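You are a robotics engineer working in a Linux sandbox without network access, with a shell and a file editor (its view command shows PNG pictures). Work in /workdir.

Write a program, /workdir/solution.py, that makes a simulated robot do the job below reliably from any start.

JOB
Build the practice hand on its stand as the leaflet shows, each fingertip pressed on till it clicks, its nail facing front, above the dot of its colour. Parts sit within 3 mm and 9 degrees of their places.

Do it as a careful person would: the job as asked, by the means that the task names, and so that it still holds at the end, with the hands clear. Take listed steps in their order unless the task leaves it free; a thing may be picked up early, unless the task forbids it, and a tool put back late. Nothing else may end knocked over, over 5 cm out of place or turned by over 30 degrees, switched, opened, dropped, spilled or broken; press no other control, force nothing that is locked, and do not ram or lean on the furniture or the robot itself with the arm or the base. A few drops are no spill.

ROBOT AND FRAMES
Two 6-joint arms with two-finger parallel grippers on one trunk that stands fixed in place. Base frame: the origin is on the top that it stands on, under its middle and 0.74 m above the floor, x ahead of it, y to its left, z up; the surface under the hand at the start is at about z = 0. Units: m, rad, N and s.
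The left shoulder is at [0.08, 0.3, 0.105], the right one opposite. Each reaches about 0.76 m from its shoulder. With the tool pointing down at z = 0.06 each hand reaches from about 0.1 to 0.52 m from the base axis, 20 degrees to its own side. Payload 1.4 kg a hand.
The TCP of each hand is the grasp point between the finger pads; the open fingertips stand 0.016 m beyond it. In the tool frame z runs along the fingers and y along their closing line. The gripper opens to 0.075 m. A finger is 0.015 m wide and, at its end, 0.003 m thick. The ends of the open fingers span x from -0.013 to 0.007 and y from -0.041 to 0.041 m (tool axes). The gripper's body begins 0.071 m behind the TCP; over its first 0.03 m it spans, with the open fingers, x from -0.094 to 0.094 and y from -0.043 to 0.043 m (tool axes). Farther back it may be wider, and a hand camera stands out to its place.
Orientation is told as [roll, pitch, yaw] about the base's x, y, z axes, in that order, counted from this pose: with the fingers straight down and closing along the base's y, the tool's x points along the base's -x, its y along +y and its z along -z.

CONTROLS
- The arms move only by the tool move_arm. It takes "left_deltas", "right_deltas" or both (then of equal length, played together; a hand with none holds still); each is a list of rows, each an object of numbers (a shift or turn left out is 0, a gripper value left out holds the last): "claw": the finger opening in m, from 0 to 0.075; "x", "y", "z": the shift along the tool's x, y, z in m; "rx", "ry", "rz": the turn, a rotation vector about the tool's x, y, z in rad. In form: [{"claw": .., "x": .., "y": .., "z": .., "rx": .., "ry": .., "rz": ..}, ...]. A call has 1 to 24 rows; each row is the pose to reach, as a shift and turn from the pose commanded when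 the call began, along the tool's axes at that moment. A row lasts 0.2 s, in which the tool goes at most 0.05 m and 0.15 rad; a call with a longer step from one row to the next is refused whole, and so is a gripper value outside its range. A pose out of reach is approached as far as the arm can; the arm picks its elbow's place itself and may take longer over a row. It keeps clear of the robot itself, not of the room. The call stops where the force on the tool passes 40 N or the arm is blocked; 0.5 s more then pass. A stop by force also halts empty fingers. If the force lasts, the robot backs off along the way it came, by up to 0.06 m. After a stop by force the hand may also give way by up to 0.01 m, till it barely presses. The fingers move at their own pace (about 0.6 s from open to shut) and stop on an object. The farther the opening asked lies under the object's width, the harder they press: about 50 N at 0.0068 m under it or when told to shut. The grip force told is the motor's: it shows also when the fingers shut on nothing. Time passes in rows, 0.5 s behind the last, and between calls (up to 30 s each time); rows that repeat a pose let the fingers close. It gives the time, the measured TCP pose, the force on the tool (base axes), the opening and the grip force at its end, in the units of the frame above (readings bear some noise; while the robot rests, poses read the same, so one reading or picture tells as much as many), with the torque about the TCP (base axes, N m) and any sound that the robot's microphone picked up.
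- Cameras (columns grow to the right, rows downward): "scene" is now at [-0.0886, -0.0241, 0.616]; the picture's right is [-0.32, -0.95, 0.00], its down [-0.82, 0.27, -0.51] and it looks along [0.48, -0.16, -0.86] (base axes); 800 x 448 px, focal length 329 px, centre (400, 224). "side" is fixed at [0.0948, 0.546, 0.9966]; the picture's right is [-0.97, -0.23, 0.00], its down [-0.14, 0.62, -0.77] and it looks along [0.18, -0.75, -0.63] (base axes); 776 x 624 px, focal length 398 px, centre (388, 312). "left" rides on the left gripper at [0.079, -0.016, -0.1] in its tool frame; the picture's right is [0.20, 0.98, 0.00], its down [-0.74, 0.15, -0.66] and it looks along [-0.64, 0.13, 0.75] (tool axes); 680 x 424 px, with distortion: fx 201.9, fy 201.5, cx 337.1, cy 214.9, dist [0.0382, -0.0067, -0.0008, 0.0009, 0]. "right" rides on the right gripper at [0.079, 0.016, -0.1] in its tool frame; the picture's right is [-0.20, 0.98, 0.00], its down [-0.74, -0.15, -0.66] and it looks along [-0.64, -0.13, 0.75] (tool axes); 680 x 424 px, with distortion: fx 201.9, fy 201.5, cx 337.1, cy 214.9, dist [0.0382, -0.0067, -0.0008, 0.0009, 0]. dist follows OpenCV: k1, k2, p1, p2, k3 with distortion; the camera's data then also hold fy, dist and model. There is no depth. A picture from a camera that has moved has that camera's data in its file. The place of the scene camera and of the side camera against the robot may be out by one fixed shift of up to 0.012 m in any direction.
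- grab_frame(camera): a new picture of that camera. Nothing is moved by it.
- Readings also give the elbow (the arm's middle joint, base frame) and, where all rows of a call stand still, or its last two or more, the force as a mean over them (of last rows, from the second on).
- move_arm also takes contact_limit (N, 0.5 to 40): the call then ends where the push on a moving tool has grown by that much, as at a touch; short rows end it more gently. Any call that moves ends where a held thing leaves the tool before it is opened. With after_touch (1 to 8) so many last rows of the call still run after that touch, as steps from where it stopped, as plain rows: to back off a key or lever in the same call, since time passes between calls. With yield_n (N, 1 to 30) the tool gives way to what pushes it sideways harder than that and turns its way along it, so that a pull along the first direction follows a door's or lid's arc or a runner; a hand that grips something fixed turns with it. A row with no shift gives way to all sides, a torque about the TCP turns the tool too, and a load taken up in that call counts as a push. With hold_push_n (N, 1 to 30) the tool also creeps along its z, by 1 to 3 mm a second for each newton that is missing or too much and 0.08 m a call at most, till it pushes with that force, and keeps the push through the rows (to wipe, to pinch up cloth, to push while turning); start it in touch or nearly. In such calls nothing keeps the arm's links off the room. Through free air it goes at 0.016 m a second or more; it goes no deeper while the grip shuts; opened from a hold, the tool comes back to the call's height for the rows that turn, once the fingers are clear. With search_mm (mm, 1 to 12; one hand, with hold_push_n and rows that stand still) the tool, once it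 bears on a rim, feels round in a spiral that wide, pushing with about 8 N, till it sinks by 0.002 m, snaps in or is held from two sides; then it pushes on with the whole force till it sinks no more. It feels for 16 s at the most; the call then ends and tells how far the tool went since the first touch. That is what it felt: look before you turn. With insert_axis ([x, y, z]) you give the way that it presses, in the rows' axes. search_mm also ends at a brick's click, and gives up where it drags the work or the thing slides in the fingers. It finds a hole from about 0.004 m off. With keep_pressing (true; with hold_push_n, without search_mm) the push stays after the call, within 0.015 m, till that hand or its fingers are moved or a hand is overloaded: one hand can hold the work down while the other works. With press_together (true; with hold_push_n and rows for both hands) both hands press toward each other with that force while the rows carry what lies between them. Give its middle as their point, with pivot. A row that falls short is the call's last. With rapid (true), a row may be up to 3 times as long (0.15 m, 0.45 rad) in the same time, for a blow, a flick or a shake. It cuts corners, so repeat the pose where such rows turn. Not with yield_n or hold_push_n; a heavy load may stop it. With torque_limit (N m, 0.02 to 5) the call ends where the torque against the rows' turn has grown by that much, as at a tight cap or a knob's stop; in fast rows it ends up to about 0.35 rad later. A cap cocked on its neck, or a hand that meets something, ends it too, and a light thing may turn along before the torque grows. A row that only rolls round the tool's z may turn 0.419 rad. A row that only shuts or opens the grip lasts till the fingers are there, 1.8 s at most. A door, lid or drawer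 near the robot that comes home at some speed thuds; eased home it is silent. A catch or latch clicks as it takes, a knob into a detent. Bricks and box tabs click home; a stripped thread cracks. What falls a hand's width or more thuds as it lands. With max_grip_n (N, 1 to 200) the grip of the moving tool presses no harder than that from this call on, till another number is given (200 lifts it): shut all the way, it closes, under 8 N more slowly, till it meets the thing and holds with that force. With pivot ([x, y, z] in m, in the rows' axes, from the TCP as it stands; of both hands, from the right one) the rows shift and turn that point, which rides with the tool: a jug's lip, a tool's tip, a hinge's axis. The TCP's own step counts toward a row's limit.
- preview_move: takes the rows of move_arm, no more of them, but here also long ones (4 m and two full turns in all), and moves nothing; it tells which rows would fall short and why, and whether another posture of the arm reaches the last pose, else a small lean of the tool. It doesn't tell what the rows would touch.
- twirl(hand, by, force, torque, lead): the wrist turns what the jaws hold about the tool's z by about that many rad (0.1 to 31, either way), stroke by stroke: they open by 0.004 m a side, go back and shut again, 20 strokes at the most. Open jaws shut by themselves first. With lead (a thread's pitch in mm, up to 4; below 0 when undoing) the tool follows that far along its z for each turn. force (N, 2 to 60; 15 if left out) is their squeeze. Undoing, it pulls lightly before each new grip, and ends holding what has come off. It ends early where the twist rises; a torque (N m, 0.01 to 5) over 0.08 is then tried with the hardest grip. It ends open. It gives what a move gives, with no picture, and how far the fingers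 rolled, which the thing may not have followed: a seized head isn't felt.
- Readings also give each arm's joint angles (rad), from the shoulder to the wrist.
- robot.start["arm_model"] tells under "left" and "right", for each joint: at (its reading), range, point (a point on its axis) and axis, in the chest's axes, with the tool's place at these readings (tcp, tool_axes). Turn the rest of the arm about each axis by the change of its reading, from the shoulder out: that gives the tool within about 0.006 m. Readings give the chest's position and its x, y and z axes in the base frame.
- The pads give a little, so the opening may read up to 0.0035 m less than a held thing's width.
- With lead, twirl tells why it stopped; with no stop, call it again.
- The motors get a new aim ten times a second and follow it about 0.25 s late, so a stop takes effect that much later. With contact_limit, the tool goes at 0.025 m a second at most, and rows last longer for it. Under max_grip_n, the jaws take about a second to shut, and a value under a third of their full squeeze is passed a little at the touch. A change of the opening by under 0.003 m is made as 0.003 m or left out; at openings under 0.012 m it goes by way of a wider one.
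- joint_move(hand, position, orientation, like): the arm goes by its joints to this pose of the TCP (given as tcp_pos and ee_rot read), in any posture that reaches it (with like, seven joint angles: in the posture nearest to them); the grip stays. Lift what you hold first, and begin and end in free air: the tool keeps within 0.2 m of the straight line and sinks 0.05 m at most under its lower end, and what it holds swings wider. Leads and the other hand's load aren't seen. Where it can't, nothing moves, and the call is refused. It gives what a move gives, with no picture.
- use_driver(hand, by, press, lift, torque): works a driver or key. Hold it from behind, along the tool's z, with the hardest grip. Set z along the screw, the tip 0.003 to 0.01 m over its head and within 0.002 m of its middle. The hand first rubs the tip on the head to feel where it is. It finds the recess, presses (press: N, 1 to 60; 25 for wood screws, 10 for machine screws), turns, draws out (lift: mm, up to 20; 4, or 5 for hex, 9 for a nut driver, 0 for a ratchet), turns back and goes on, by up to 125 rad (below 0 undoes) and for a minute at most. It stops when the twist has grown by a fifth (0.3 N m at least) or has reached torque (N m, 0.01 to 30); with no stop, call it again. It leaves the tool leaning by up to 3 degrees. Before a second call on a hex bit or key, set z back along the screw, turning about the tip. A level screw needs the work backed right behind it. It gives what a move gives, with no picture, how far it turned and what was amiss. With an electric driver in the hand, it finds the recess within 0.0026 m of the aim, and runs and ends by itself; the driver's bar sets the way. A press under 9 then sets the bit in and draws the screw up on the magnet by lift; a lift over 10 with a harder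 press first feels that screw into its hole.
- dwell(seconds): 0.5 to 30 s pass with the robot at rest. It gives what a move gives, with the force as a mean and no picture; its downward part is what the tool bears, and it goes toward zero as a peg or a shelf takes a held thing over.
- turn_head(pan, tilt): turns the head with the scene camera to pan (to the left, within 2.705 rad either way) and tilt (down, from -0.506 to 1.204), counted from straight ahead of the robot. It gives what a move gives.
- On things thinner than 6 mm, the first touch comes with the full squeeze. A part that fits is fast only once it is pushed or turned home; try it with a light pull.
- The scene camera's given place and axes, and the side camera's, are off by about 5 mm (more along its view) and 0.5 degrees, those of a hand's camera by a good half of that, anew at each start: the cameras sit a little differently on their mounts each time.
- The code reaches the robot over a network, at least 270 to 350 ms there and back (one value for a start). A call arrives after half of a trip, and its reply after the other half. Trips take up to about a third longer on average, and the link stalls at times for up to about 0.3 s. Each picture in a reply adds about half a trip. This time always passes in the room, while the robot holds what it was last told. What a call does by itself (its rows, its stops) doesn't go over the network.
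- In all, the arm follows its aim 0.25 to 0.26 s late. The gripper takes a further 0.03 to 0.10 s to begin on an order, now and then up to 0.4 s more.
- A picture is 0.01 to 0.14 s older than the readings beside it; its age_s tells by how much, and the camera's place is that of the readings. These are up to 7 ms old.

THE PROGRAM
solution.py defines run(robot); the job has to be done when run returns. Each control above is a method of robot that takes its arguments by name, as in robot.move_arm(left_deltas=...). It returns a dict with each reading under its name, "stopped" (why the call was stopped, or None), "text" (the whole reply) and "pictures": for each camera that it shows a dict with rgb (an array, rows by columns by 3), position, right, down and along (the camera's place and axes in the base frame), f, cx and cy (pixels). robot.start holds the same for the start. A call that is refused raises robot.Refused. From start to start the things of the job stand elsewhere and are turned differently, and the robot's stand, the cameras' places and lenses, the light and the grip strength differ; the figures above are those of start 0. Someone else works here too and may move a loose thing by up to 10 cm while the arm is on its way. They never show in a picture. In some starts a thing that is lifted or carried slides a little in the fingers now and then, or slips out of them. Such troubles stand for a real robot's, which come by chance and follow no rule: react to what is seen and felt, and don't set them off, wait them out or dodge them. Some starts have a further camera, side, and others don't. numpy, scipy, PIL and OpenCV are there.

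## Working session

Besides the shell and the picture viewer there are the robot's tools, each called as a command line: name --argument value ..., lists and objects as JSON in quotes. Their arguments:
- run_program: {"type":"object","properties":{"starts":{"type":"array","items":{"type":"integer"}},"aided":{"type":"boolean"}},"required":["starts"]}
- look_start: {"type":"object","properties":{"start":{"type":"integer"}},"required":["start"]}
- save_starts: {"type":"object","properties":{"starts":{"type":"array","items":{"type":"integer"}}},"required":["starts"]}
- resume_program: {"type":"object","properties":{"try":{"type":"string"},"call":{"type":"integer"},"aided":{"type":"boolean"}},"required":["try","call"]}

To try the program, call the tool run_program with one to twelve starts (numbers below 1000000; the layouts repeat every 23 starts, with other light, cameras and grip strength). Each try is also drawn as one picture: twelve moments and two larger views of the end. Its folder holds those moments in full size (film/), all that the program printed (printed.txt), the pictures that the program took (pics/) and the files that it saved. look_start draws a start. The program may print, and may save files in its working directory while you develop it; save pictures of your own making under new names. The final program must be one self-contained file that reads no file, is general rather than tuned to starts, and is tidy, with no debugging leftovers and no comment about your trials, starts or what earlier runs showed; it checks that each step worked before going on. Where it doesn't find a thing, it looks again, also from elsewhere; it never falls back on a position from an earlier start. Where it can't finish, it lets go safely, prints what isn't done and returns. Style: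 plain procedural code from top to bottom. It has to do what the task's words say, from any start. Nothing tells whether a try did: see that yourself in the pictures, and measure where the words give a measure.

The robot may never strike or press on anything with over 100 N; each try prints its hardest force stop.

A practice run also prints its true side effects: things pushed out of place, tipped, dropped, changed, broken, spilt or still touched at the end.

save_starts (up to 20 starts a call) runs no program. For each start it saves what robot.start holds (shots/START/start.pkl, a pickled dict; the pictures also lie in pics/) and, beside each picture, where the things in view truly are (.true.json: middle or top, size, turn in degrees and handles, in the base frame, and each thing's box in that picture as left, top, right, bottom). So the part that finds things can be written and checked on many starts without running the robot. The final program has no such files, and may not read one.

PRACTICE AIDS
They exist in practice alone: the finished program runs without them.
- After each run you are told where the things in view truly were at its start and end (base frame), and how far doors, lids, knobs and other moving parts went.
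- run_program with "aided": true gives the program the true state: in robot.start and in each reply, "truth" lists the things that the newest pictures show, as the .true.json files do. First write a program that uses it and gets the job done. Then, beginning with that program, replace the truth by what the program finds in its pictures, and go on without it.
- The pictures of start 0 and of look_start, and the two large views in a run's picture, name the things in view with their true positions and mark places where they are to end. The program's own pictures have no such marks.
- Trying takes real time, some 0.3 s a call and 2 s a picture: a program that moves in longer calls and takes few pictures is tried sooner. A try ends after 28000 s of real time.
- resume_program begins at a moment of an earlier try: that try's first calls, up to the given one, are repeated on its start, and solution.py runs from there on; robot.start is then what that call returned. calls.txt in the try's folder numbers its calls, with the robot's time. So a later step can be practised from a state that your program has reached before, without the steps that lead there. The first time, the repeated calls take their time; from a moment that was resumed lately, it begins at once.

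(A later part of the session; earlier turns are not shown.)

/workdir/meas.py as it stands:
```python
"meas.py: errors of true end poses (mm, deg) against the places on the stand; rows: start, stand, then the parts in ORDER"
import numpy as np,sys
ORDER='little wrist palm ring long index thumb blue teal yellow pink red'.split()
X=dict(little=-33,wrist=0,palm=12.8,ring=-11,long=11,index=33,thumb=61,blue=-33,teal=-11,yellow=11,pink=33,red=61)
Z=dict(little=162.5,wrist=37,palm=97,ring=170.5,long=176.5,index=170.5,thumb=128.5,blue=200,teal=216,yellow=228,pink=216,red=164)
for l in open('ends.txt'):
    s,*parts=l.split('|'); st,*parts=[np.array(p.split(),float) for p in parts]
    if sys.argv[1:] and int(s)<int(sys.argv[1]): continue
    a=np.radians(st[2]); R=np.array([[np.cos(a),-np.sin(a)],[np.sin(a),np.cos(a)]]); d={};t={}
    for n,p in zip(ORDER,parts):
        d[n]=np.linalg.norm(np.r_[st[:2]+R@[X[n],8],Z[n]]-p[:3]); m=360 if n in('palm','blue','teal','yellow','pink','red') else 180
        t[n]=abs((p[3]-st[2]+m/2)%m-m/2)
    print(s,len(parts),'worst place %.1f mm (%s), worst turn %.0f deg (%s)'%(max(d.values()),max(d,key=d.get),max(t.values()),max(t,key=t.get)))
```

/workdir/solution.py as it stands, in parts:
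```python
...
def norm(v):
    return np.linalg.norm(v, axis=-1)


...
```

View /workdir/runs/056_start321/film.png

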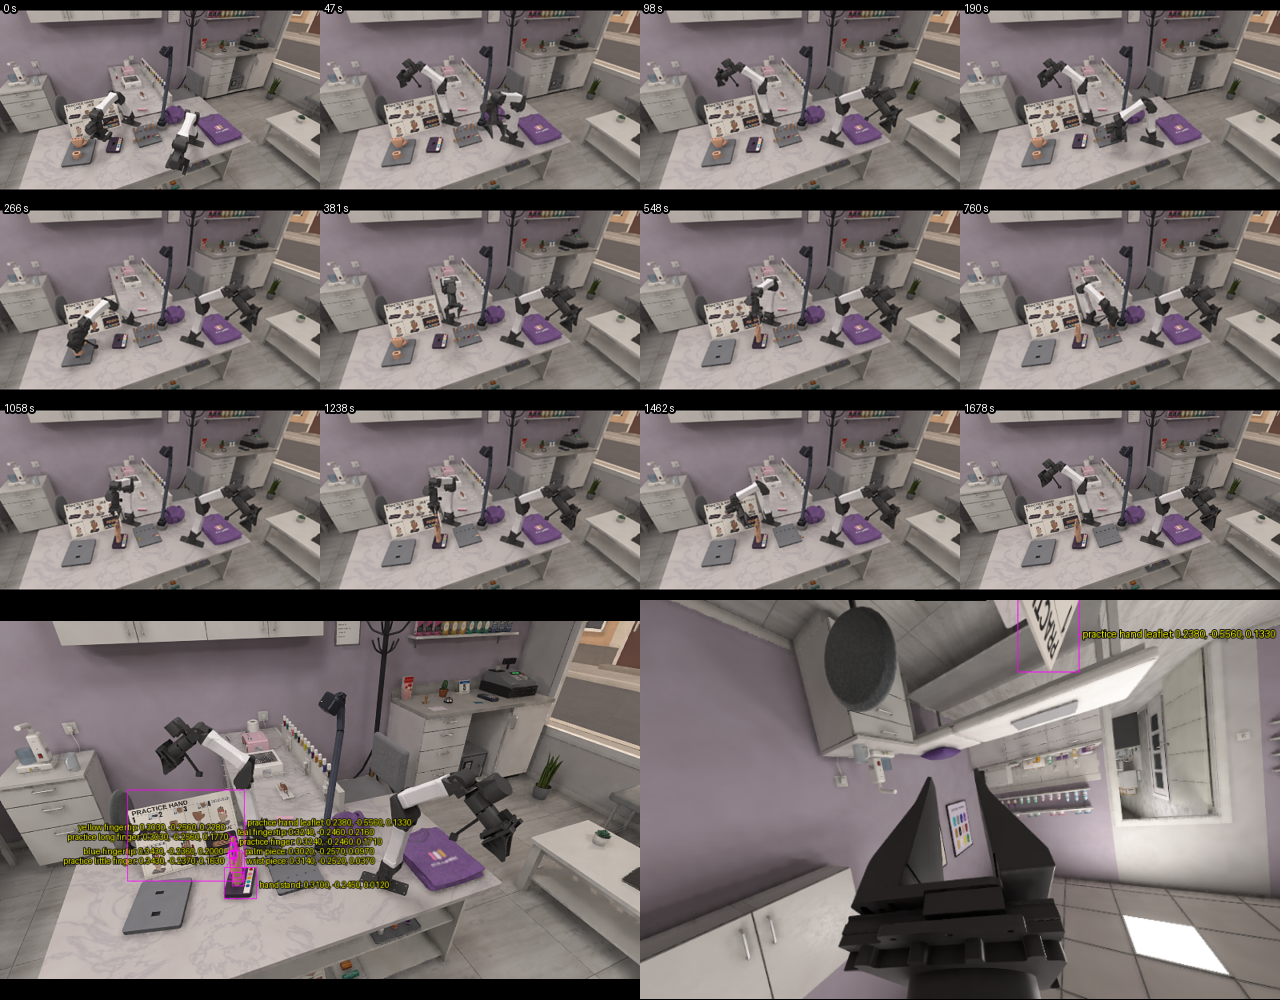

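run_program --starts '[324,325,326,327,328,329,330,331]'

```text
start 324: the program ran to its end; ended at 1130 s after 508 calls; force stops 0; side effects: none; picture: runs/057_start324/film.png
truly, at the start (base frame, m): hand stand middle [0.395, -0.277, 0.012], turned 116.0 degrees; practice little finger middle [0.12, -0.127, 0.033], turned 135.0 degrees; wrist piece middle [0.685, -0.43, 0.033], turned 138.0 degrees; palm piece middle [0.614, -0.507, 0.055], turned 138.0 degrees; practice finger middle [0.175, -0.182, 0.041], turned 135.0 degrees; practice long finger middle [0.093, -0.1, 0.047], turned 135.0 degrees; practice finger middle [0.065, -0.072, 0.041], turned 135.0 degrees; practice thumb middle [0.018, -0.141, 0.027], turned 97.0 degrees; blue fingertip middle [0.219, -0.084, 0.034], turned 135.0 degrees; teal fingertip middle [0.136, -0.001, 0.034], turned 135.0 degrees; yellow fingertip middle [0.246, -0.111, 0.034], turned 135.0 degrees; pink fingertip middle [0.164, -0.029, 0.034], turned 135.0 degrees; red fingertip middle [0.191, -0.056, 0.034], turned 135.0 degrees; practice hand leaflet middle [0.283, -0.591, 0.133], turned 143.0 degrees; palm holder middle [0.648, -0.47, 0.01], turned 138.0 degrees; finger holder middle [0.156, -0.092, 0.012], turned 135.0 degrees
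truly, at the end (base frame, m): hand stand middle [0.395, -0.277, 0.012], turned 116.0 degrees; practice little finger middle [0.403, -0.311, 0.163], turned 116.0 degrees; wrist piece middle [0.388, -0.281, 0.037], turned 116.0 degrees; palm piece middle [0.382, -0.27, 0.097], turned 116.0 degrees; practice finger middle [0.393, -0.291, 0.171], turned 116.0 degrees; practice long finger middle [0.383, -0.271, 0.177], turned -64.0 degrees; practice finger middle [0.373, -0.252, 0.171], turned 116.0 degrees; practice thumb middle [0.361, -0.227, 0.129], turned 116.0 degrees; blue fingertip middle [0.403, -0.311, 0.201], turned 116.0 degrees; teal fingertip middle [0.393, -0.291, 0.216], turned 118.0 degrees; yellow fingertip middle [0.384, -0.271, 0.228], turned 117.0 degrees; pink fingertip middle [0.374, -0.252, 0.216], turned 117.0 degrees; red fingertip middle [0.361, -0.227, 0.164], turned 117.0 degrees; practice hand leaflet middle [0.283, -0.591, 0.133], turned 143.0 degrees
The practice hand is built.

start 325: the program ran to its end; ended at 1516 s after 654 calls; force stops 0; side effects: none; picture: runs/057_start325/film.png
truly, at the start (base frame, m): hand stand middle [0.273, -0.211, 0.012], turned 57.0 degrees; practice little finger middle [0.367, -0.495, 0.033], turned -86.0 degrees; wrist piece middle [0.271, 0.119, 0.033], turned -98.0 degrees; palm piece middle [0.375, 0.104, 0.055], turned -98.0 degrees; practice finger middle [0.362, -0.418, 0.041], turned -86.0 degrees; practice long finger middle [0.369, -0.534, 0.047], turned -86.0 degrees; practice finger middle [0.372, -0.573, 0.041], turned -86.0 degrees; practice thumb middle [0.124, -0.58, 0.01], turned 98.0 degrees; blue fingertip middle [0.264, -0.463, 0.034], turned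 -86.0 degrees; teal fingertip middle [0.282, -0.595, 0.024], turned -47.0 degrees; yellow fingertip middle [0.28, -0.403, 0.024], turned -178.0 degrees; pink fingertip middle [0.269, -0.541, 0.034], turned -86.0 degrees; red fingertip middle [0.266, -0.502, 0.034], turned -86.0 degrees; finger holder middle [0.317, -0.499, 0.012], turned -86.0 degrees; palm holder middle [0.326, 0.111, 0.01], turned -98.0 degrees; purple t-shirt middle [0.449, -0.806, 0.046], its own corners (two of the hem, then the upper outer ends) [[0.547, -0.849, 0.002], [0.515, -0.83, 0.002], [0.545, -0.767, 0.031], [0.544, -0.78, 0.004]], the middle of its top edge [0.39, -0.785, 0.079], 12% lying open
truly, at the end (base frame, m): hand stand middle [0.273, -0.211, 0.012], turned 57.0 degrees; practice little finger middle [0.248, -0.234, 0.163], turned 57.0 degrees; wrist piece middle [0.266, -0.207, 0.037], turned -123.0 degrees; palm piece middle [0.273, -0.196, 0.097], turned 57.0 degrees; practice finger middle [0.26, -0.216, 0.171], turned 57.0 degrees; practice long finger middle [0.272, -0.198, 0.177], turned 57.0 degrees; practice finger middle [0.284, -0.179, 0.171], turned 57.0 degrees; practice thumb middle [0.3, -0.156, 0.129], turned 57.0 degrees; blue fingertip middle [0.248, -0.234, 0.201], turned 57.0 degrees; teal fingertip middle [0.26, -0.216, 0.217], turned 59.0 degrees; yellow fingertip middle [0.273, -0.198, 0.228], turned 59.0 degrees; pink fingertip middle [0.285, -0.179, 0.216], turned 57.0 degrees; red fingertip middle [0.3, -0.156, 0.164], turned 57.0 degrees; finger holder middle [0.317, -0.499, 0.012], turned -86.0 degrees
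The practice hand is built.

start 326: the program ran to its end; ended at 2078 s after 857 calls; force stops 0; side effects: none; picture: runs/057_start326/film.png
truly, at the start (base frame, m): hand stand middle [0.28, -0.225, 0.012], turned -18.0 degrees; practice little finger middle [0.355, -0.475, 0.033], turned -90.0 degrees; wrist piece middle [0.131, 0.127, 0.019], turned -83.0 degrees; palm piece middle [0.376, 0.144, 0.055], turned -84.0 degrees; practice finger middle [0.355, -0.397, 0.041], turned -90.0 degrees; practice long finger middle [0.355, -0.514, 0.047], turned -90.0 degrees; practice finger middle [0.355, -0.553, 0.041], turned -90.0 degrees; practice thumb middle [0.211, -0.589, 0.027], turned -92.0 degrees; blue fingertip middle [0.255, -0.436, 0.034], turned -90.0 degrees; teal fingertip middle [0.255, -0.553, 0.034], turned -90.0 degrees; yellow fingertip middle [0.236, -0.391, 0.024], turned 21.0 degrees; pink fingertip middle [0.255, -0.514, 0.034], turned -90.0 degrees; red fingertip middle [0.255, -0.475, 0.034], turned -90.0 degrees; palm holder middle [0.326, 0.139, 0.01], turned -83.0 degrees; finger holder middle [0.305, -0.475, 0.012], turned -90.0 degrees; purple t-shirt middle [0.449, -0.806, 0.046], its own corners (two of the hem, then the upper outer ends) [[0.547, -0.849, 0.002], [0.515, -0.83, 0.002], [0.545, -0.767, 0.031], [0.544, -0.78, 0.004]], the middle of its top edge [0.39, -0.785, 0.079], 12% lying open
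truly, at the end (base frame, m): hand stand middle [0.264, -0.285, 0.012], turned -20.0 degrees; practice little finger middle [0.234, -0.267, 0.163], turned -19.0 degrees; wrist piece middle [0.266, -0.277, 0.037], turned 161.0 degrees; palm piece middle [0.278, -0.282, 0.097], turned -19.0 degrees; practice finger middle [0.255, -0.273, 0.171], turned -19.0 degrees; practice long finger middle [0.276, -0.281, 0.177], turned -19.0 degrees; practice finger middle [0.297, -0.288, 0.171], turned -19.0 degrees; practice thumb middle [0.323, -0.297, 0.129], turned -19.0 degrees; blue fingertip middle [0.234, -0.267, 0.2], turned -18.0 degrees; teal fingertip middle [0.255, -0.274, 0.216], turned -21.0 degrees; yellow fingertip middle [0.276, -0.281, 0.228], turned -17.0 degrees; pink fingertip middle [0.296, -0.288, 0.216], turned -22.0 degrees; red fingertip middle [0.323, -0.298, 0.164], turned -21.0 degrees; finger holder middle [0.305, -0.475, 0.012], turned -90.0 degrees
truly, parts that move: nail drill bit turns from 0 (shut) to 360 (open) degrees: -0 at the start, -0 to -0 on the way, -0 at the end
Trouble in work: the move was stopped (stopped in row 6 (right hand): the held thing left the tool; the commanded pose is now the measured one).
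The practice hand is built.

start 327: the program ran to its end; ended at 2600 s after 1122 calls; force stops 0; side effects: none; picture: runs/057_start327/film.png
truly, at the start (base frame, m): hand stand middle [0.223, -0.202, 0.012], turned 109.0 degrees; practice little finger middle [0.355, -0.475, 0.033], turned -90.0 degrees; wrist piece middle [0.184, 0.135, 0.033], turned -103.0 degrees; palm piece middle [0.286, 0.11, 0.055], turned -103.0 degrees; practice finger middle [0.355, -0.397, 0.041], turned -90.0 degrees; practice long finger middle [0.355, -0.514, 0.047], turned -90.0 degrees; practice finger middle [0.355, -0.553, 0.041], turned -90.0 degrees; practice thumb middle [0.323, -0.308, 0.01], turned 175.0 degrees; blue fingertip middle [0.255, -0.436, 0.034], turned -90.0 degrees; teal fingertip middle [0.255, -0.553, 0.034], turned -90.0 degrees; yellow fingertip middle [0.239, -0.399, 0.024], turned 154.0 degrees; pink fingertip middle [0.236, -0.524, 0.024], turned -2.0 degrees; red fingertip middle [0.255, -0.475, 0.034], turned -90.0 degrees; finger holder middle [0.305, -0.475, 0.012], turned -90.0 degrees; palm holder middle [0.238, 0.122, 0.01], turned -103.0 degrees; purple t-shirt middle [0.449, -0.806, 0.046], its own corners (two of the hem, then the upper outer ends) [[0.547, -0.849, 0.002], [0.515, -0.83, 0.002], [0.545, -0.767, 0.031], [0.544, -0.78, 0.004]], the middle of its top edge [0.39, -0.785, 0.079], 12% lying open
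truly, at the end (base frame, m): hand stand middle [0.223, -0.203, 0.012], turned 109.0 degrees; practice little finger middle [0.226, -0.237, 0.163], turned -71.0 degrees; wrist piece middle [0.215, -0.206, 0.037], turned -71.0 degrees; palm piece middle [0.211, -0.194, 0.097], turned 109.0 degrees; practice finger middle [0.219, -0.217, 0.171], turned -71.0 degrees; practice long finger middle [0.212, -0.195, 0.177], turned -72.0 degrees; practice finger middle [0.205, -0.175, 0.171], turned -71.0 degrees; practice thumb middle [0.196, -0.148, 0.129], turned -71.0 degrees; blue fingertip middle [0.226, -0.237, 0.2], turned 106.0 degrees; teal fingertip middle [0.219, -0.217, 0.216], turned 109.0 degrees; yellow fingertip middle [0.212, -0.195, 0.229], turned 104.0 degrees; pink fingertip middle [0.205, -0.174, 0.217], turned 103.0 degrees; red fingertip middle [0.196, -0.147, 0.165], turned 107.0 degrees; finger holder middle [0.305, -0.475, 0.012], turned -90.0 degrees; purple t-shirt middle [0.449, -0.806, 0.046], its own corners (two of the hem, then the upper outer ends) [[0.547, -0.849, 0.002], [0.515, -0.83, 0.002], [0.545, -0.767, 0.031], [0.544, -0.78, 0.004]], the middle of its top edge [0.39, -0.785, 0.079], 12% lying open
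truly, parts that move: nail drill bit turns from 0 (shut) to 360 (open) degrees: -0 at the start, -0 to -0 on the way, -0 at the end
Trouble in work: the move was stopped (stopped in row 1 (right hand): the held thing left the tool; the commanded pose is now the measured one).
Trouble in work: the ring finger cannot be found or taken yet.
The practice hand is built.

start 328: the program ran to its end; ended at 1583 s after 709 calls; force stops 0; side effects: none; picture: runs/057_start328/film.png
truly, at the start (base frame, m): hand stand middle [0.247, -0.209, 0.012], turned 75.0 degrees; practice little finger middle [0.355, -0.475, 0.033], turned -90.0 degrees; wrist piece middle [0.205, 0.099, 0.033], turned -93.0 degrees; palm piece middle [0.31, 0.093, 0.055], turned -93.0 degrees; practice finger middle [0.355, -0.397, 0.041], turned -90.0 degrees; practice long finger middle [0.355, -0.514, 0.047], turned -90.0 degrees; practice finger middle [0.355, -0.553, 0.041], turned -90.0 degrees; practice thumb middle [0.442, -0.527, 0.027], turned 161.0 degrees; blue fingertip middle [0.255, -0.436, 0.034], turned -90.0 degrees; teal fingertip middle [0.255, -0.553, 0.034], turned -90.0 degrees; yellow fingertip middle [0.255, -0.397, 0.034], turned -90.0 degrees; pink fingertip middle [0.236, -0.507, 0.024], turned -153.0 degrees; red fingertip middle [0.255, -0.475, 0.034], turned -90.0 degrees; finger holder middle [0.305, -0.475, 0.012], turned -90.0 degrees; palm holder middle [0.26, 0.097, 0.01], turned -93.0 degrees; purple t-shirt middle [0.449, -0.806, 0.046], its own corners (two of the hem, then the upper outer ends) [[0.547, -0.849, 0.002], [0.515, -0.83, 0.002], [0.545, -0.767, 0.031], [0.544, -0.78, 0.004]], the middle of its top edge [0.39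, -0.785, 0.079], 12% lying open
truly, at the end (base frame, m): hand stand middle [0.247, -0.209, 0.012], turned 75.0 degrees; practice little finger middle [0.23, -0.239, 0.163], turned -105.0 degrees; wrist piece middle [0.239, -0.207, 0.037], turned -105.0 degrees; palm piece middle [0.242, -0.194, 0.097], turned 74.0 degrees; practice finger middle [0.236, -0.217, 0.171], turned -108.0 degrees; practice long finger middle [0.242, -0.197, 0.177], turned 74.0 degrees; practice finger middle [0.247, -0.175, 0.171], turned 74.0 degrees; practice thumb middle [0.255, -0.148, 0.129], turned -105.0 degrees; blue fingertip middle [0.23, -0.239, 0.2], turned 73.0 degrees; teal fingertip middle [0.236, -0.217, 0.216], turned 77.0 degrees; yellow fingertip middle [0.242, -0.196, 0.229], turned 75.0 degrees; pink fingertip middle [0.248, -0.175, 0.216], turned 74.0 degrees; red fingertip middle [0.255, -0.148, 0.164], turned 75.0 degrees; finger holder middle [0.305, -0.475, 0.012], turned -90.0 degrees
truly, parts that move: nail drill bit turns from 0 (shut) to 360 (open) degrees: -0 at the start, -0 to -0 on the way, -0 at the end
The practice hand is built.

start 329: the program ran to its end; ended at 1938 s after 807 calls; force stops 0; side effects: none; picture: runs/057_start329/film.png
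truly, at the start (base frame, m): hand stand middle [0.398, -0.273, 0.012], turned -27.0 degrees; practice little finger middle [0.109, -0.119, 0.033], turned 135.0 degrees; wrist piece middle [0.615, -0.41, 0.033], turned 141.0 degrees; palm piece middle [0.549, -0.491, 0.055], turned 141.0 degrees; practice finger middle [0.164, -0.174, 0.041], turned 135.0 degrees; practice long finger middle [0.081, -0.091, 0.047], turned 135.0 degrees; practice finger middle [0.054, -0.063, 0.041], turned 135.0 degrees; practice thumb middle [0.25, 0.007, 0.027], turned 149.0 degrees; blue fingertip middle [0.207, -0.076, 0.034], turned 135.0 degrees; teal fingertip middle [0.125, 0.007, 0.034], turned 135.0 degrees; yellow fingertip middle [0.235, -0.104, 0.034], turned 135.0 degrees; pink fingertip middle [0.152, -0.02, 0.034], turned 135.0 degrees; red fingertip middle [0.18, -0.048, 0.034], turned 135.0 degrees; palm holder middle [0.581, -0.453, 0.01], turned 141.0 degrees; practice hand leaflet middle [0.267, -0.554, 0.133], turned 144.0 degrees; finger holder middle [0.144, -0.084, 0.012], turned 135.0 degrees
truly, at the end (base frame, m): hand stand middle [0.398, -0.273, 0.012], turned -27.0 degrees; practice little finger middle [0.371, -0.25, 0.163], turned -27.0 degrees; wrist piece middle [0.401, -0.266, 0.037], turned 152.0 degrees; palm piece middle [0.412, -0.272, 0.097], turned -27.0 degrees; practice finger middle [0.391, -0.261, 0.171], turned -27.0 degrees; practice long finger middle [0.41, -0.271, 0.177], turned -27.0 degrees; practice finger middle [0.429, -0.281, 0.171], turned -27.0 degrees; practice thumb middle [0.455, -0.294, 0.129], turned -27.0 degrees; blue fingertip middle [0.371, -0.251, 0.201], turned -27.0 degrees; teal fingertip middle [0.391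, -0.261, 0.217], turned -29.0 degrees; yellow fingertip middle [0.41, -0.271, 0.228], turned -28.0 degrees; pink fingertip middle [0.43, -0.282, 0.217], turned -27.0 degrees; red fingertip middle [0.455, -0.294, 0.164], turned -29.0 degrees; practice hand leaflet middle [0.267, -0.554, 0.133], turned 144.0 degrees
Trouble in work: the move was stopped (stopped in row 5 (right hand): the held thing left the tool; the commanded pose is now the measured one).
Trouble in work: the thumb is not where it was.
The practice hand is built.

start 330: the program ran to its end; ended at 1299 s after 605 calls; force stops 0; side effects: none; picture: runs/057_start330/film.png
truly, at the start (base frame, m): hand stand middle [0.319, -0.213, 0.012], turned 123.0 degrees; practice little finger middle [0.12, -0.127, 0.033], turned 135.0 degrees; wrist piece middle [0.531, -0.332, 0.031], turned -29.0 degrees; palm piece middle [0.438, -0.417, 0.016], turned -115.0 degrees; practice finger middle [0.175, -0.182, 0.041], turned 135.0 degrees; practice long finger middle [0.093, -0.1, 0.047], turned 135.0 degrees; practice finger middle [0.065, -0.072, 0.041], turned 135.0 degrees; practice thumb middle [0.175, -0.234, 0.027], turned -86.0 degrees; blue fingertip middle [0.219, -0.084, 0.034], turned 135.0 degrees; teal fingertip middle [0.136, -0.001, 0.034], turned 135.0 degrees; yellow fingertip middle [0.246, -0.111, 0.034], turned 135.0 degrees; pink fingertip middle [0.164, -0.029, 0.034], turned 135.0 degrees; red fingertip middle [0.191, -0.056, 0.034], turned 135.0 degrees; practice hand leaflet middle [0.303, -0.547, 0.133], turned 141.0 degrees; palm holder middle [0.615, -0.425, 0.01], turned 152.0 degrees; finger holder middle [0.156, -0.092, 0.012], turned 135.0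 degrees
truly, at the end (base frame, m): hand stand middle [0.319, -0.213, 0.012], turned 123.0 degrees; practice little finger middle [0.331, -0.245, 0.163], turned 123.0 degrees; wrist piece middle [0.313, -0.217, 0.037], turned -57.0 degrees; palm piece middle [0.306, -0.207, 0.097], turned 123.0 degrees; practice finger middle [0.319, -0.227, 0.171], turned 123.0 degrees; practice long finger middle [0.307, -0.208, 0.177], turned 123.0 degrees; practice finger middle [0.295, -0.19, 0.171], turned 123.0 degrees; practice thumb middle [0.28, -0.167, 0.129], turned -57.0 degrees; blue fingertip middle [0.331, -0.245, 0.2], turned 124.0 degrees; teal fingertip middle [0.319, -0.227, 0.216], turned 124.0 degrees; yellow fingertip middle [0.307, -0.208, 0.228], turned 124.0 degrees; pink fingertip middle [0.295, -0.19, 0.216], turned 124.0 degrees; red fingertip middle [0.28, -0.167, 0.164], turned 125.0 degrees; practice hand leaflet middle [0.303, -0.547, 0.133], turned 141.0 degrees
The practice hand is built.

start 331: the program ran to its end; ended at 1128 s after 532 calls; force stops 0; side effects: none; picture: runs/057_start331/film.png
truly, at the start (base frame, m): hand stand middle [0.413, -0.213, 0.012], turned 112.0 degrees; practice little finger middle [0.12, -0.127, 0.033], turned 135.0 degrees; wrist piece middle [0.515, -0.288, 0.019], turned -116.0 degrees; palm piece middle [0.596, -0.479, 0.055], turned 151.0 degrees; practice finger middle [0.175, -0.182, 0.041], turned 135.0 degrees; practice long finger middle [0.093, -0.1, 0.047], turned 135.0 degrees; practice finger middle [0.065, -0.072, 0.041], turned 135.0 degrees; practice thumb middle [0.215, -0.238, 0.027], turned -177.0 degrees; blue fingertip middle [0.219, -0.084, 0.034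], turned 135.0 degrees; teal fingertip middle [0.136, -0.001, 0.034], turned 135.0 degrees; yellow fingertip middle [0.246, -0.111, 0.034], turned 135.0 degrees; pink fingertip middle [0.164, -0.029, 0.034], turned 135.0 degrees; red fingertip middle [0.191, -0.056, 0.034], turned 135.0 degrees; practice hand leaflet middle [0.321, -0.564, 0.133], turned 141.0 degrees; palm holder middle [0.621, -0.436, 0.01], turned 151.0 degrees; wax warmer middle [0.521, -0.203, -0.156], turned 135.0 degrees
truly, at the end (base frame, m): hand stand middle [0.413, -0.213, 0.012], turned 112.0 degrees; practice little finger middle [0.417, -0.247, 0.163], turned 111.0 degrees; wrist piece middle [0.405, -0.216, 0.037], turned 112.0 degrees; palm piece middle [0.4, -0.204, 0.097], turned 112.0 degrees; practice finger middle [0.409, -0.227, 0.171], turned 112.0 degrees; practice long finger middle [0.401, -0.206, 0.177], turned 112.0 degrees; practice finger middle [0.393, -0.186, 0.171], turned 112.0 degrees; practice thumb middle [0.383, -0.16, 0.129], turned -68.0 degrees; blue fingertip middle [0.418, -0.247, 0.201], turned 112.0 degrees; teal fingertip middle [0.41, -0.226, 0.217], turned 112.0 degrees; yellow fingertip middle [0.401, -0.206, 0.228], turned 113.0 degrees; pink fingertip middle [0.393, -0.186, 0.216], turned 113.0 degrees; red fingertip middle [0.383, -0.16, 0.165], turned 115.0 degrees; practice hand leaflet middle [0.321, -0.564, 0.133], turned 141.0 degrees
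The practice hand is built.
```

```bash
cd /workdir && cat >> ends.txt <<'E'
324|395 -277 116|403 -311 163 116|388 -281 37 116|382 -270 97 116|393 -291 171 116|383 -271 177 -64|373 -252 171 116|361 -227 129 116|403 -311 201 116|393 -291 216 118|384 -271 228 117|374 -252 216 117|361 -227 164 117
325|273 -211 57|248 -234 163 57|266 -207 37 -123|273 -196 97 57|260 -216 171 57|272 -198 177 57|284 -179 171 57|300 -156 129 57|248 -234 201 57|260 -216 217 59|273 -198 228 59|285 -179 216 57|300 -156 164 57
326|264 -285 -20|234 -267 163 -19|266 -277 37 161|278 -282 97 -19|255 -273 171 -19|276 -281 177 -19|297 -288 171 -19|323 -297 129 -19|234 -267 200 -18|255 -274 216 -21|276 -281 228 -17|296 -288 216 -22|323 -298 164 -21
327|223 -203 109|226 -237 163 -71|215 -206 37 -71|211 -194 97 109|219 -217 171 -71|212 -195 177 -72|205 -175 171 -71|196 -148 129 -71|226 -237 200 106|219 -217 216 109|212 -195 229 104|205 -174 217 103|196 -147 165 107
328|247 -209 75|230 -239 163 -105|239 -207 37 -105|242 -194 97 74|236 -217 171 -108|242 -197 177 74|247 -175 171 74|255 -148 129 -105|230 -239 200 73|236 -217 216 77|242 -196 229 75|248 -175 216 74|255 -148 164 75
329|398 -273 -27|371 -250 163 -27|401 -266 37 152|412 -272 97 -27|391 -261 171 -27|410 -271 177 -27|429 -281 171 -27|455 -294 129 -27|371 -251 201 -27|391 -261 217 -29|410 -271 228 -28|430 -282 217 -27|455 -294 164 -29
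330|319 -213 123|331 -245 163 123|313 -217 37 -57|306 -207 97 123|319 -227 171 123|307 -208 177 123|295 -190 171 123|280 -167 129 -57|331 -245 200 124|319 -227 216 124|307 -208 228 124|295 -190 216 124|280 -167 164 125
331|413 -213 112|417 -247 163 111|405 -216 37 112|400 -204 97 112|409 -227 171 112|401 -206 177 112|393 -186 171 112|383 -160 129 -68|418 -247 201 112|410 -226 217 112|401 -206 228 113|393 -186 216 113|383 -160 165 115
E
python3 meas.py 318; for d in runs/056_* runs/057_*; do echo $d clicks $(grep -o -i "click" $d/calls.txt | wc -l) thuds $(grep -c -i thud $d/calls.txt) left $(grep -c "left the tool" $d/calls.txt); done; head -5 runs/057_start326/calls.txt | cut -c1-300; ls runs/057_start326 runs/057_start326/film; ls runs/057_start326/pics | wc -l
```

```text
318 12 worst place 1.8 mm (pink), worst turn 2 deg (blue)
319 12 worst place 2.2 mm (thumb), worst turn 2 deg (thumb)
320 12 worst place 1.7 mm (yellow), worst turn 5 deg (yellow)
321 12 worst place 2.0 mm (thumb), worst turn 2 deg (blue)
322 12 worst place 2.2 mm (pink), worst turn 1 deg (ring)
323 12 worst place 1.8 mm (blue), worst turn 3 deg (yellow)
324 12 worst place 1.5 mm (blue), worst turn 2 deg (teal)
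325 12 worst place 1.1 mm (blue), worst turn 2 deg (teal)
326 12 worst place 2.0 mm (little), worst turn 3 deg (yellow)
327 12 worst place 1.4 mm (red), worst turn 6 deg (pink)
328 12 worst place 1.1 mm (yellow), worst turn 3 deg (ring)
329 12 worst place 2.1 mm (index), worst turn 2 deg (teal)
330 12 worst place 1.3 mm (thumb), worst turn 2 deg (red)
331 12 worst place 1.2 mm (ring), worst turn 3 deg (red)
runs/056_start318 clicks 0 thuds 0 left 0
runs/056_start319 clicks 0 thuds 0 left 0
runs/056_start320 clicks 0 thuds 0 left 0
runs/056_start321 clicks 0 thuds 0 left 0
runs/056_start322 clicks 0 thuds 0 left 0
runs/056_start323 clicks 0 thuds 0 left 0
runs/057_start324 clicks 0 thuds 0 left 0
runs/057_start325 clicks 0 thuds 0 left 0
runs/057_start326 clicks 0 thuds 0 left 0
runs/057_start327 clicks 0 thuds 0 left 0
runs/057_start328 clicks 0 thuds 0 left 0
runs/057_start329 clicks 0 thuds 0 left 0
runs/057_start330 clicks 0 thuds 0 left 0
runs/057_start331 clicks 0 thuds 0 left 0
1 1.0 s joint_move
2 4.7 s move_arm
3 9.6 s move_arm
4 10.6 s joint_move
5 14.3 s move_arm
runs/057_start326:
calls.txt
film
film.png
pics
printed.txt
solution.py

runs/057_start326/film:
00_0s.png
01_47s.png
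02_141s.png
03_218s.png
04_353s.png
05_489s.png
06_758s.png
07_1042s.png
08_1284s.png
09_1501s.png
10_1852s.png
11_2078s.png
502
```

View /workdir/runs/057_start326/film.png

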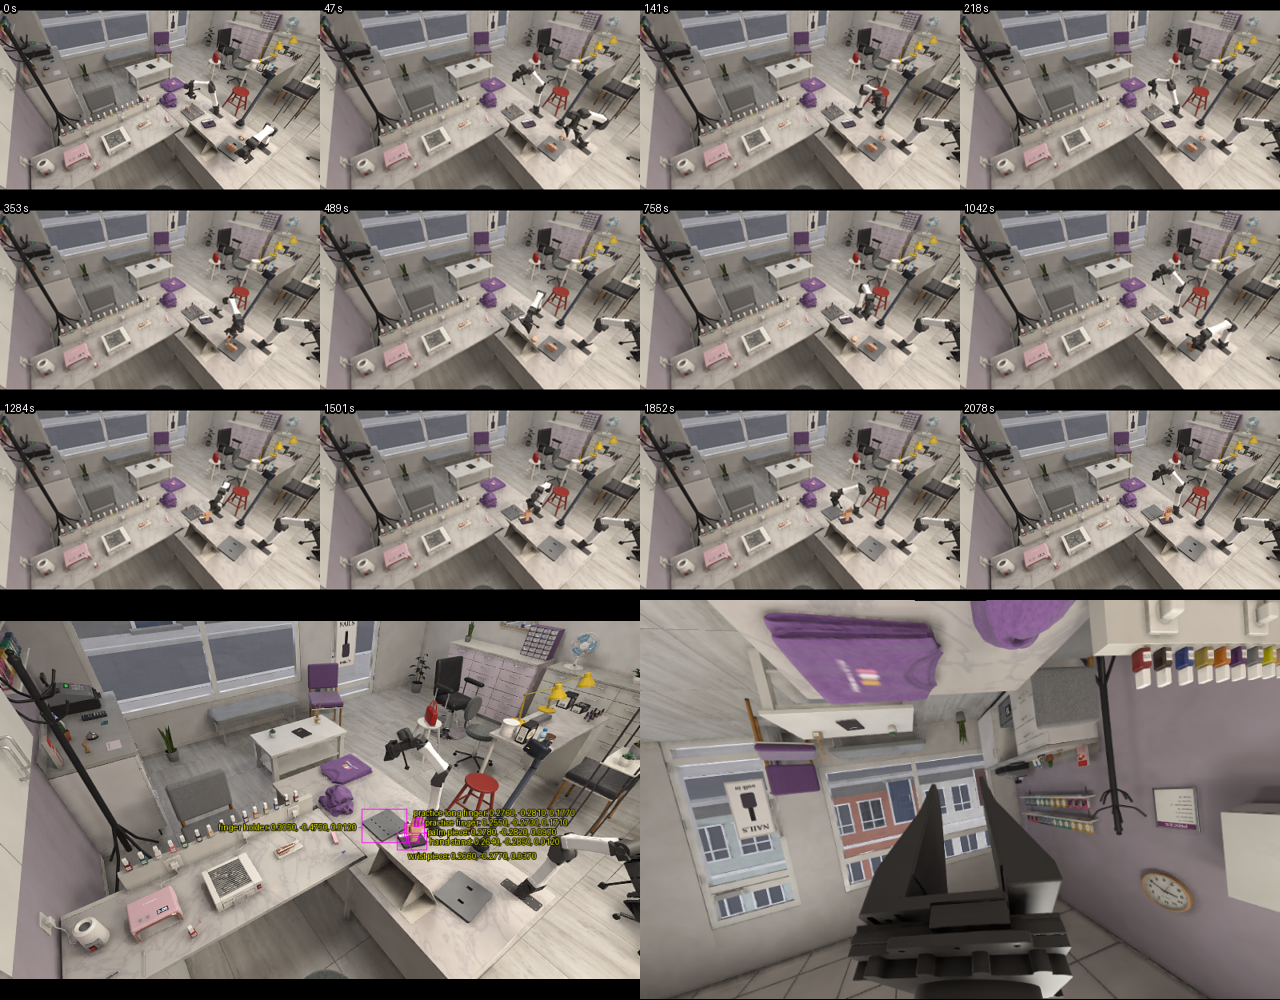

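```bash
cd /workdir && python3 - <<'E'
import cv2,glob,numpy as np
ims=[]
for f in sorted(glob.glob('runs/057_start326/film/*.png'))[:8]:
    im=cv2.imread(f); h,w=im.shape[:2]
    c=im[int(.42*h):int(.92*h),int(.52*w):int(.82*w)]
    c=cv2.resize(c,(400,int(400*c.shape[0]/c.shape[1])),interpolation=cv2.INTER_CUBIC); cv2.putText(c,f.split('_')[-1],(5,20),0,.6,(0,0,255),2); ims.append(c)
cv2.imwrite('v/s326_zoom.png',np.vstack([np.hstack(ims[:4]),np.hstack(ims[4:])])); print(h,w)
E
ls runs/057_start326/pics | head -120 | tr '\n' ' '
```

```text
400 640
000_left.json 000_left.png 000_right.json 000_right.png 000_scene.json 000_scene.png 000_side.json 000_side.png 011_left.json 011_left.png 013_left.json 013_left.png 016_left.json 016_left.png 018_left.json 018_left.png 023_left.json 023_left.png 025_left.json 025_left.png 031_right.json 031_right.png 033_right.json 033_right.png 036_right.json 036_right.png 038_right.json 038_right.png 043_right.json 043_right.png 045_right.json 045_right.png 052_right.json 052_right.png 056_right.json 056_right.png 060_right.json 060_right.png 063_right.json 063_right.png 068_right.json 068_right.png 073_right.json 073_right.png 076_right.json 076_right.png 079_right.json 079_right.png 083_right.json 083_right.png 088_right.json 088_right.png 092_right.json 092_right.png 094_right.json 094_right.png 097_right.json 097_right.png 101_right.json 101_right.png 104_right.json 104_right.png 108_right.json 108_right.png 113_right.json 113_right.png 115_right.json 115_right.png 120_right.json 120_right.png 122_right.json 122_right.png 125_right.json 125_right.png 131_right.json 131_right.png 135_right.json 135_right.png 138_right.json 138_right.png 142_right.json 142_right.png 146_right.json 146_right.png 148_right.json 148_right.png 156_left.json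 156_left.png 159_left.json 159_left.png 161_left.json 161_left.png 163_left.json 163_left.png 166_left.json 166_left.png 169_left.json 169_left.png 173_right.json 173_right.png 175_right.json 175_right.png 177_right.json 177_right.png 180_right.json 180_right.png 183_right.json 183_right.png 185_right.json 185_right.png 192_right.json 192_right.png 196_right.json 196_right.png 199_right.json 199_right.png 203_right.json 203_right.png 209_right.json 209_right.png 
```

View /workdir/v/s326_zoom.png

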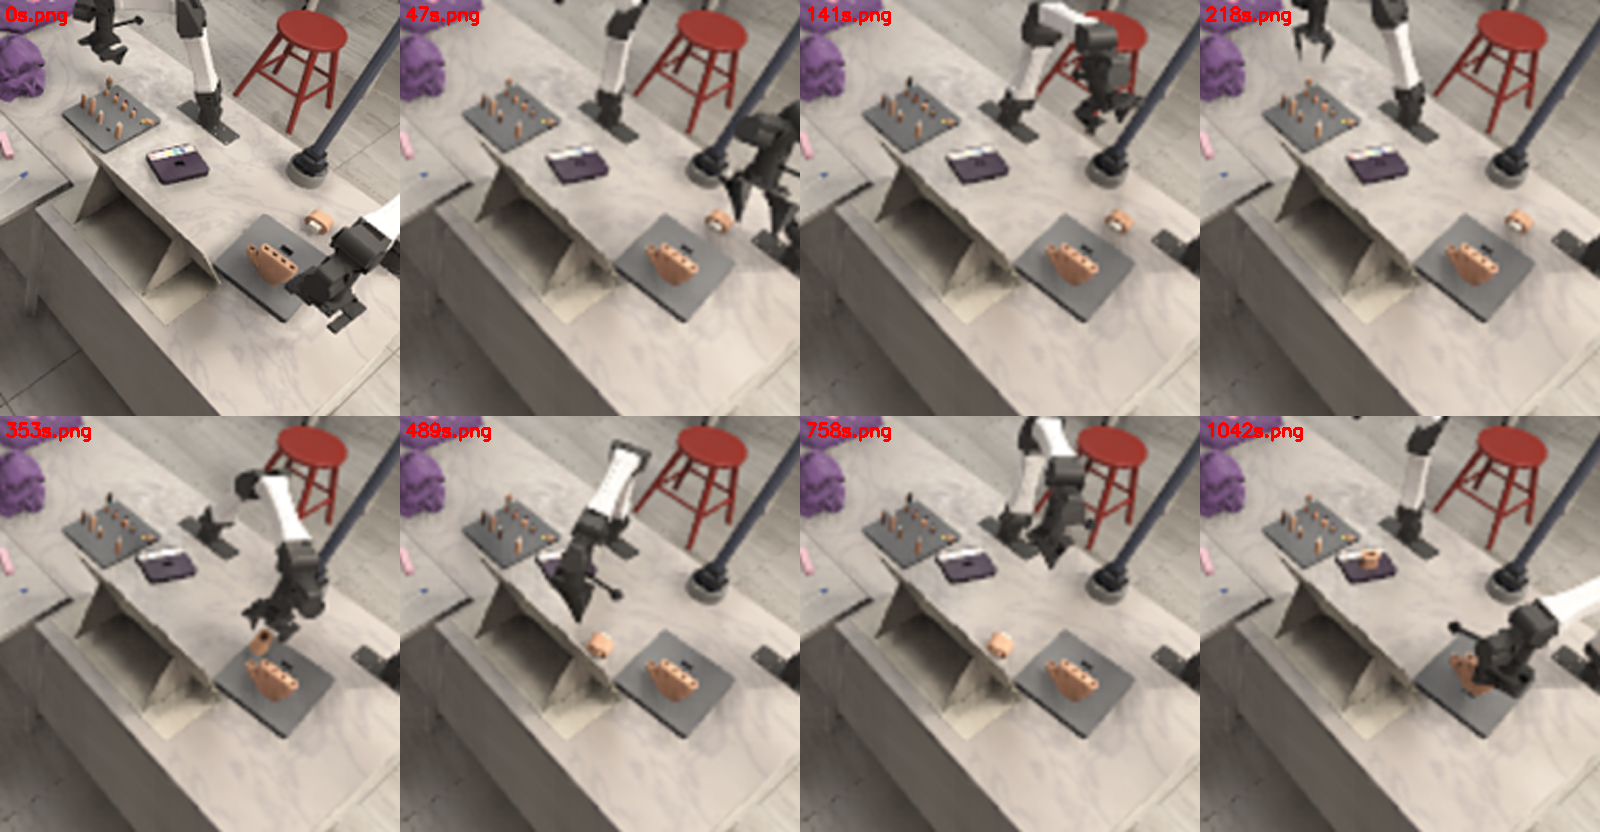

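```bash
cd /workdir && python3 - <<'E'
import cv2,glob,json,numpy as np
ends={l.split('|')[0]:np.array(l.split('|')[1].split(),float) for l in open('ends.txt')}
ims=[]
for d in sorted(glob.glob('runs/05[67]_start*')):
    s=d.split('start')[-1]; x,y,a=ends[s]; a=np.radians(a); c=np.array([x,y,125])/1000; front=np.array([np.sin(a),-np.cos(a),0])
    best=None
    for f in sorted(glob.glob(d+'/pics/*.json'),key=lambda f:int(f.split('/')[-1].split('_')[0]))[-4:]:
        j=json.load(open(f)); p=np.array(j['position']); v=(p-c)/np.linalg.norm(p-c)
        if best is None or v@front>best[0]: best=(v@front,f,j)
    _,f,j=best; im=cv2.imread(f[:-4]+'png'); q=np.array([j['right'],j['down'],j['along']])@(c+[0,0,.02]-j['position'])
    u,v=j['cx']+j['f']*q[0]/q[2],j['cy']+j['f']*q[1]/q[2]
    im=cv2.resize(cv2.getRectSubPix(im,(230,230),(float(u),float(v))),(320,320),interpolation=cv2.INTER_CUBIC)
    cv2.putText(im,'%s %.1f'%(s,best[0]),(5,20),0,.6,(0,0,255),2); ims.append(im)
ims.append(ims[0]*0)
cv2.imwrite('v/ends_056.png',np.vstack([np.hstack(ims[i:i+5]) for i in (0,5,10)]))
E
grep -n "#" solution.py | grep -v "# -----" | cut -c1-170; grep -n -i -E "open\(|pickle|imwrite|truth|start [0-9]|trial|earlier|debug" solution.py; cmp solution.py runs/057_start331/solution.py && echo same
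```

```text
388:# A part's origin lies where it rests on its seat; z is up, -y its front, +x the thumb's side.
389:# A loft is a stack of rounded rectangles, each given as: z, half length, half width, corner radius, x, y.
409:# Pegs: half length, half width, height; the holes for them are a little wider, and both are chamfered.
412:# A jaw's cross sections: z, x of its back and front edge, thickness at the back and at the front.
416:# Each part's place in the finished hand, in the leaflet's order: what it sits on, and where.
420:# Where the parts are kept, unless they have been left lying about.
920:# The robot stops an arm whose outline would enter one of its own zones; each is given by two ends and a radius (mm).
929:SHUNNED = 0.02  # a posture at which an arm was stopped is kept this far off
930:CELL = 0.02  # the grid of the map of things that are no part of the job
1058:# A joint stays behind its aim by its friction, so each aim is set ahead by the lag last seen in that direction.
1333:END_ON = -40  # at this tilt of the tool its camera looks along a held part, and cannot tell how that leans
1380:        # The palm widens above its heel, which only the jaws' front edges can take.
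1426:    if place['on'] == 'palm':  # level jaws have little room between two fingers
1428:    if place['on'] in FINGERS:  # jaws that close on the nail's edge turn the tip
765:    for trial in range(tries):
766:        change = job['random'].multivariate_normal(np.zeros(len(job['cov'])), job['cov'] * (trial > 0),
819:    """Go through earlier pictures, each with its arm as it stood then."""
882:    fork, trial = fork_of(job), dict(view)
884:    fit_view(fork, trial, [name], tries)
885:    if name in trial['lines'] and len(trial['lines'][name]['uv']) > 25:
887:                         for each in (view, trial))
same
```

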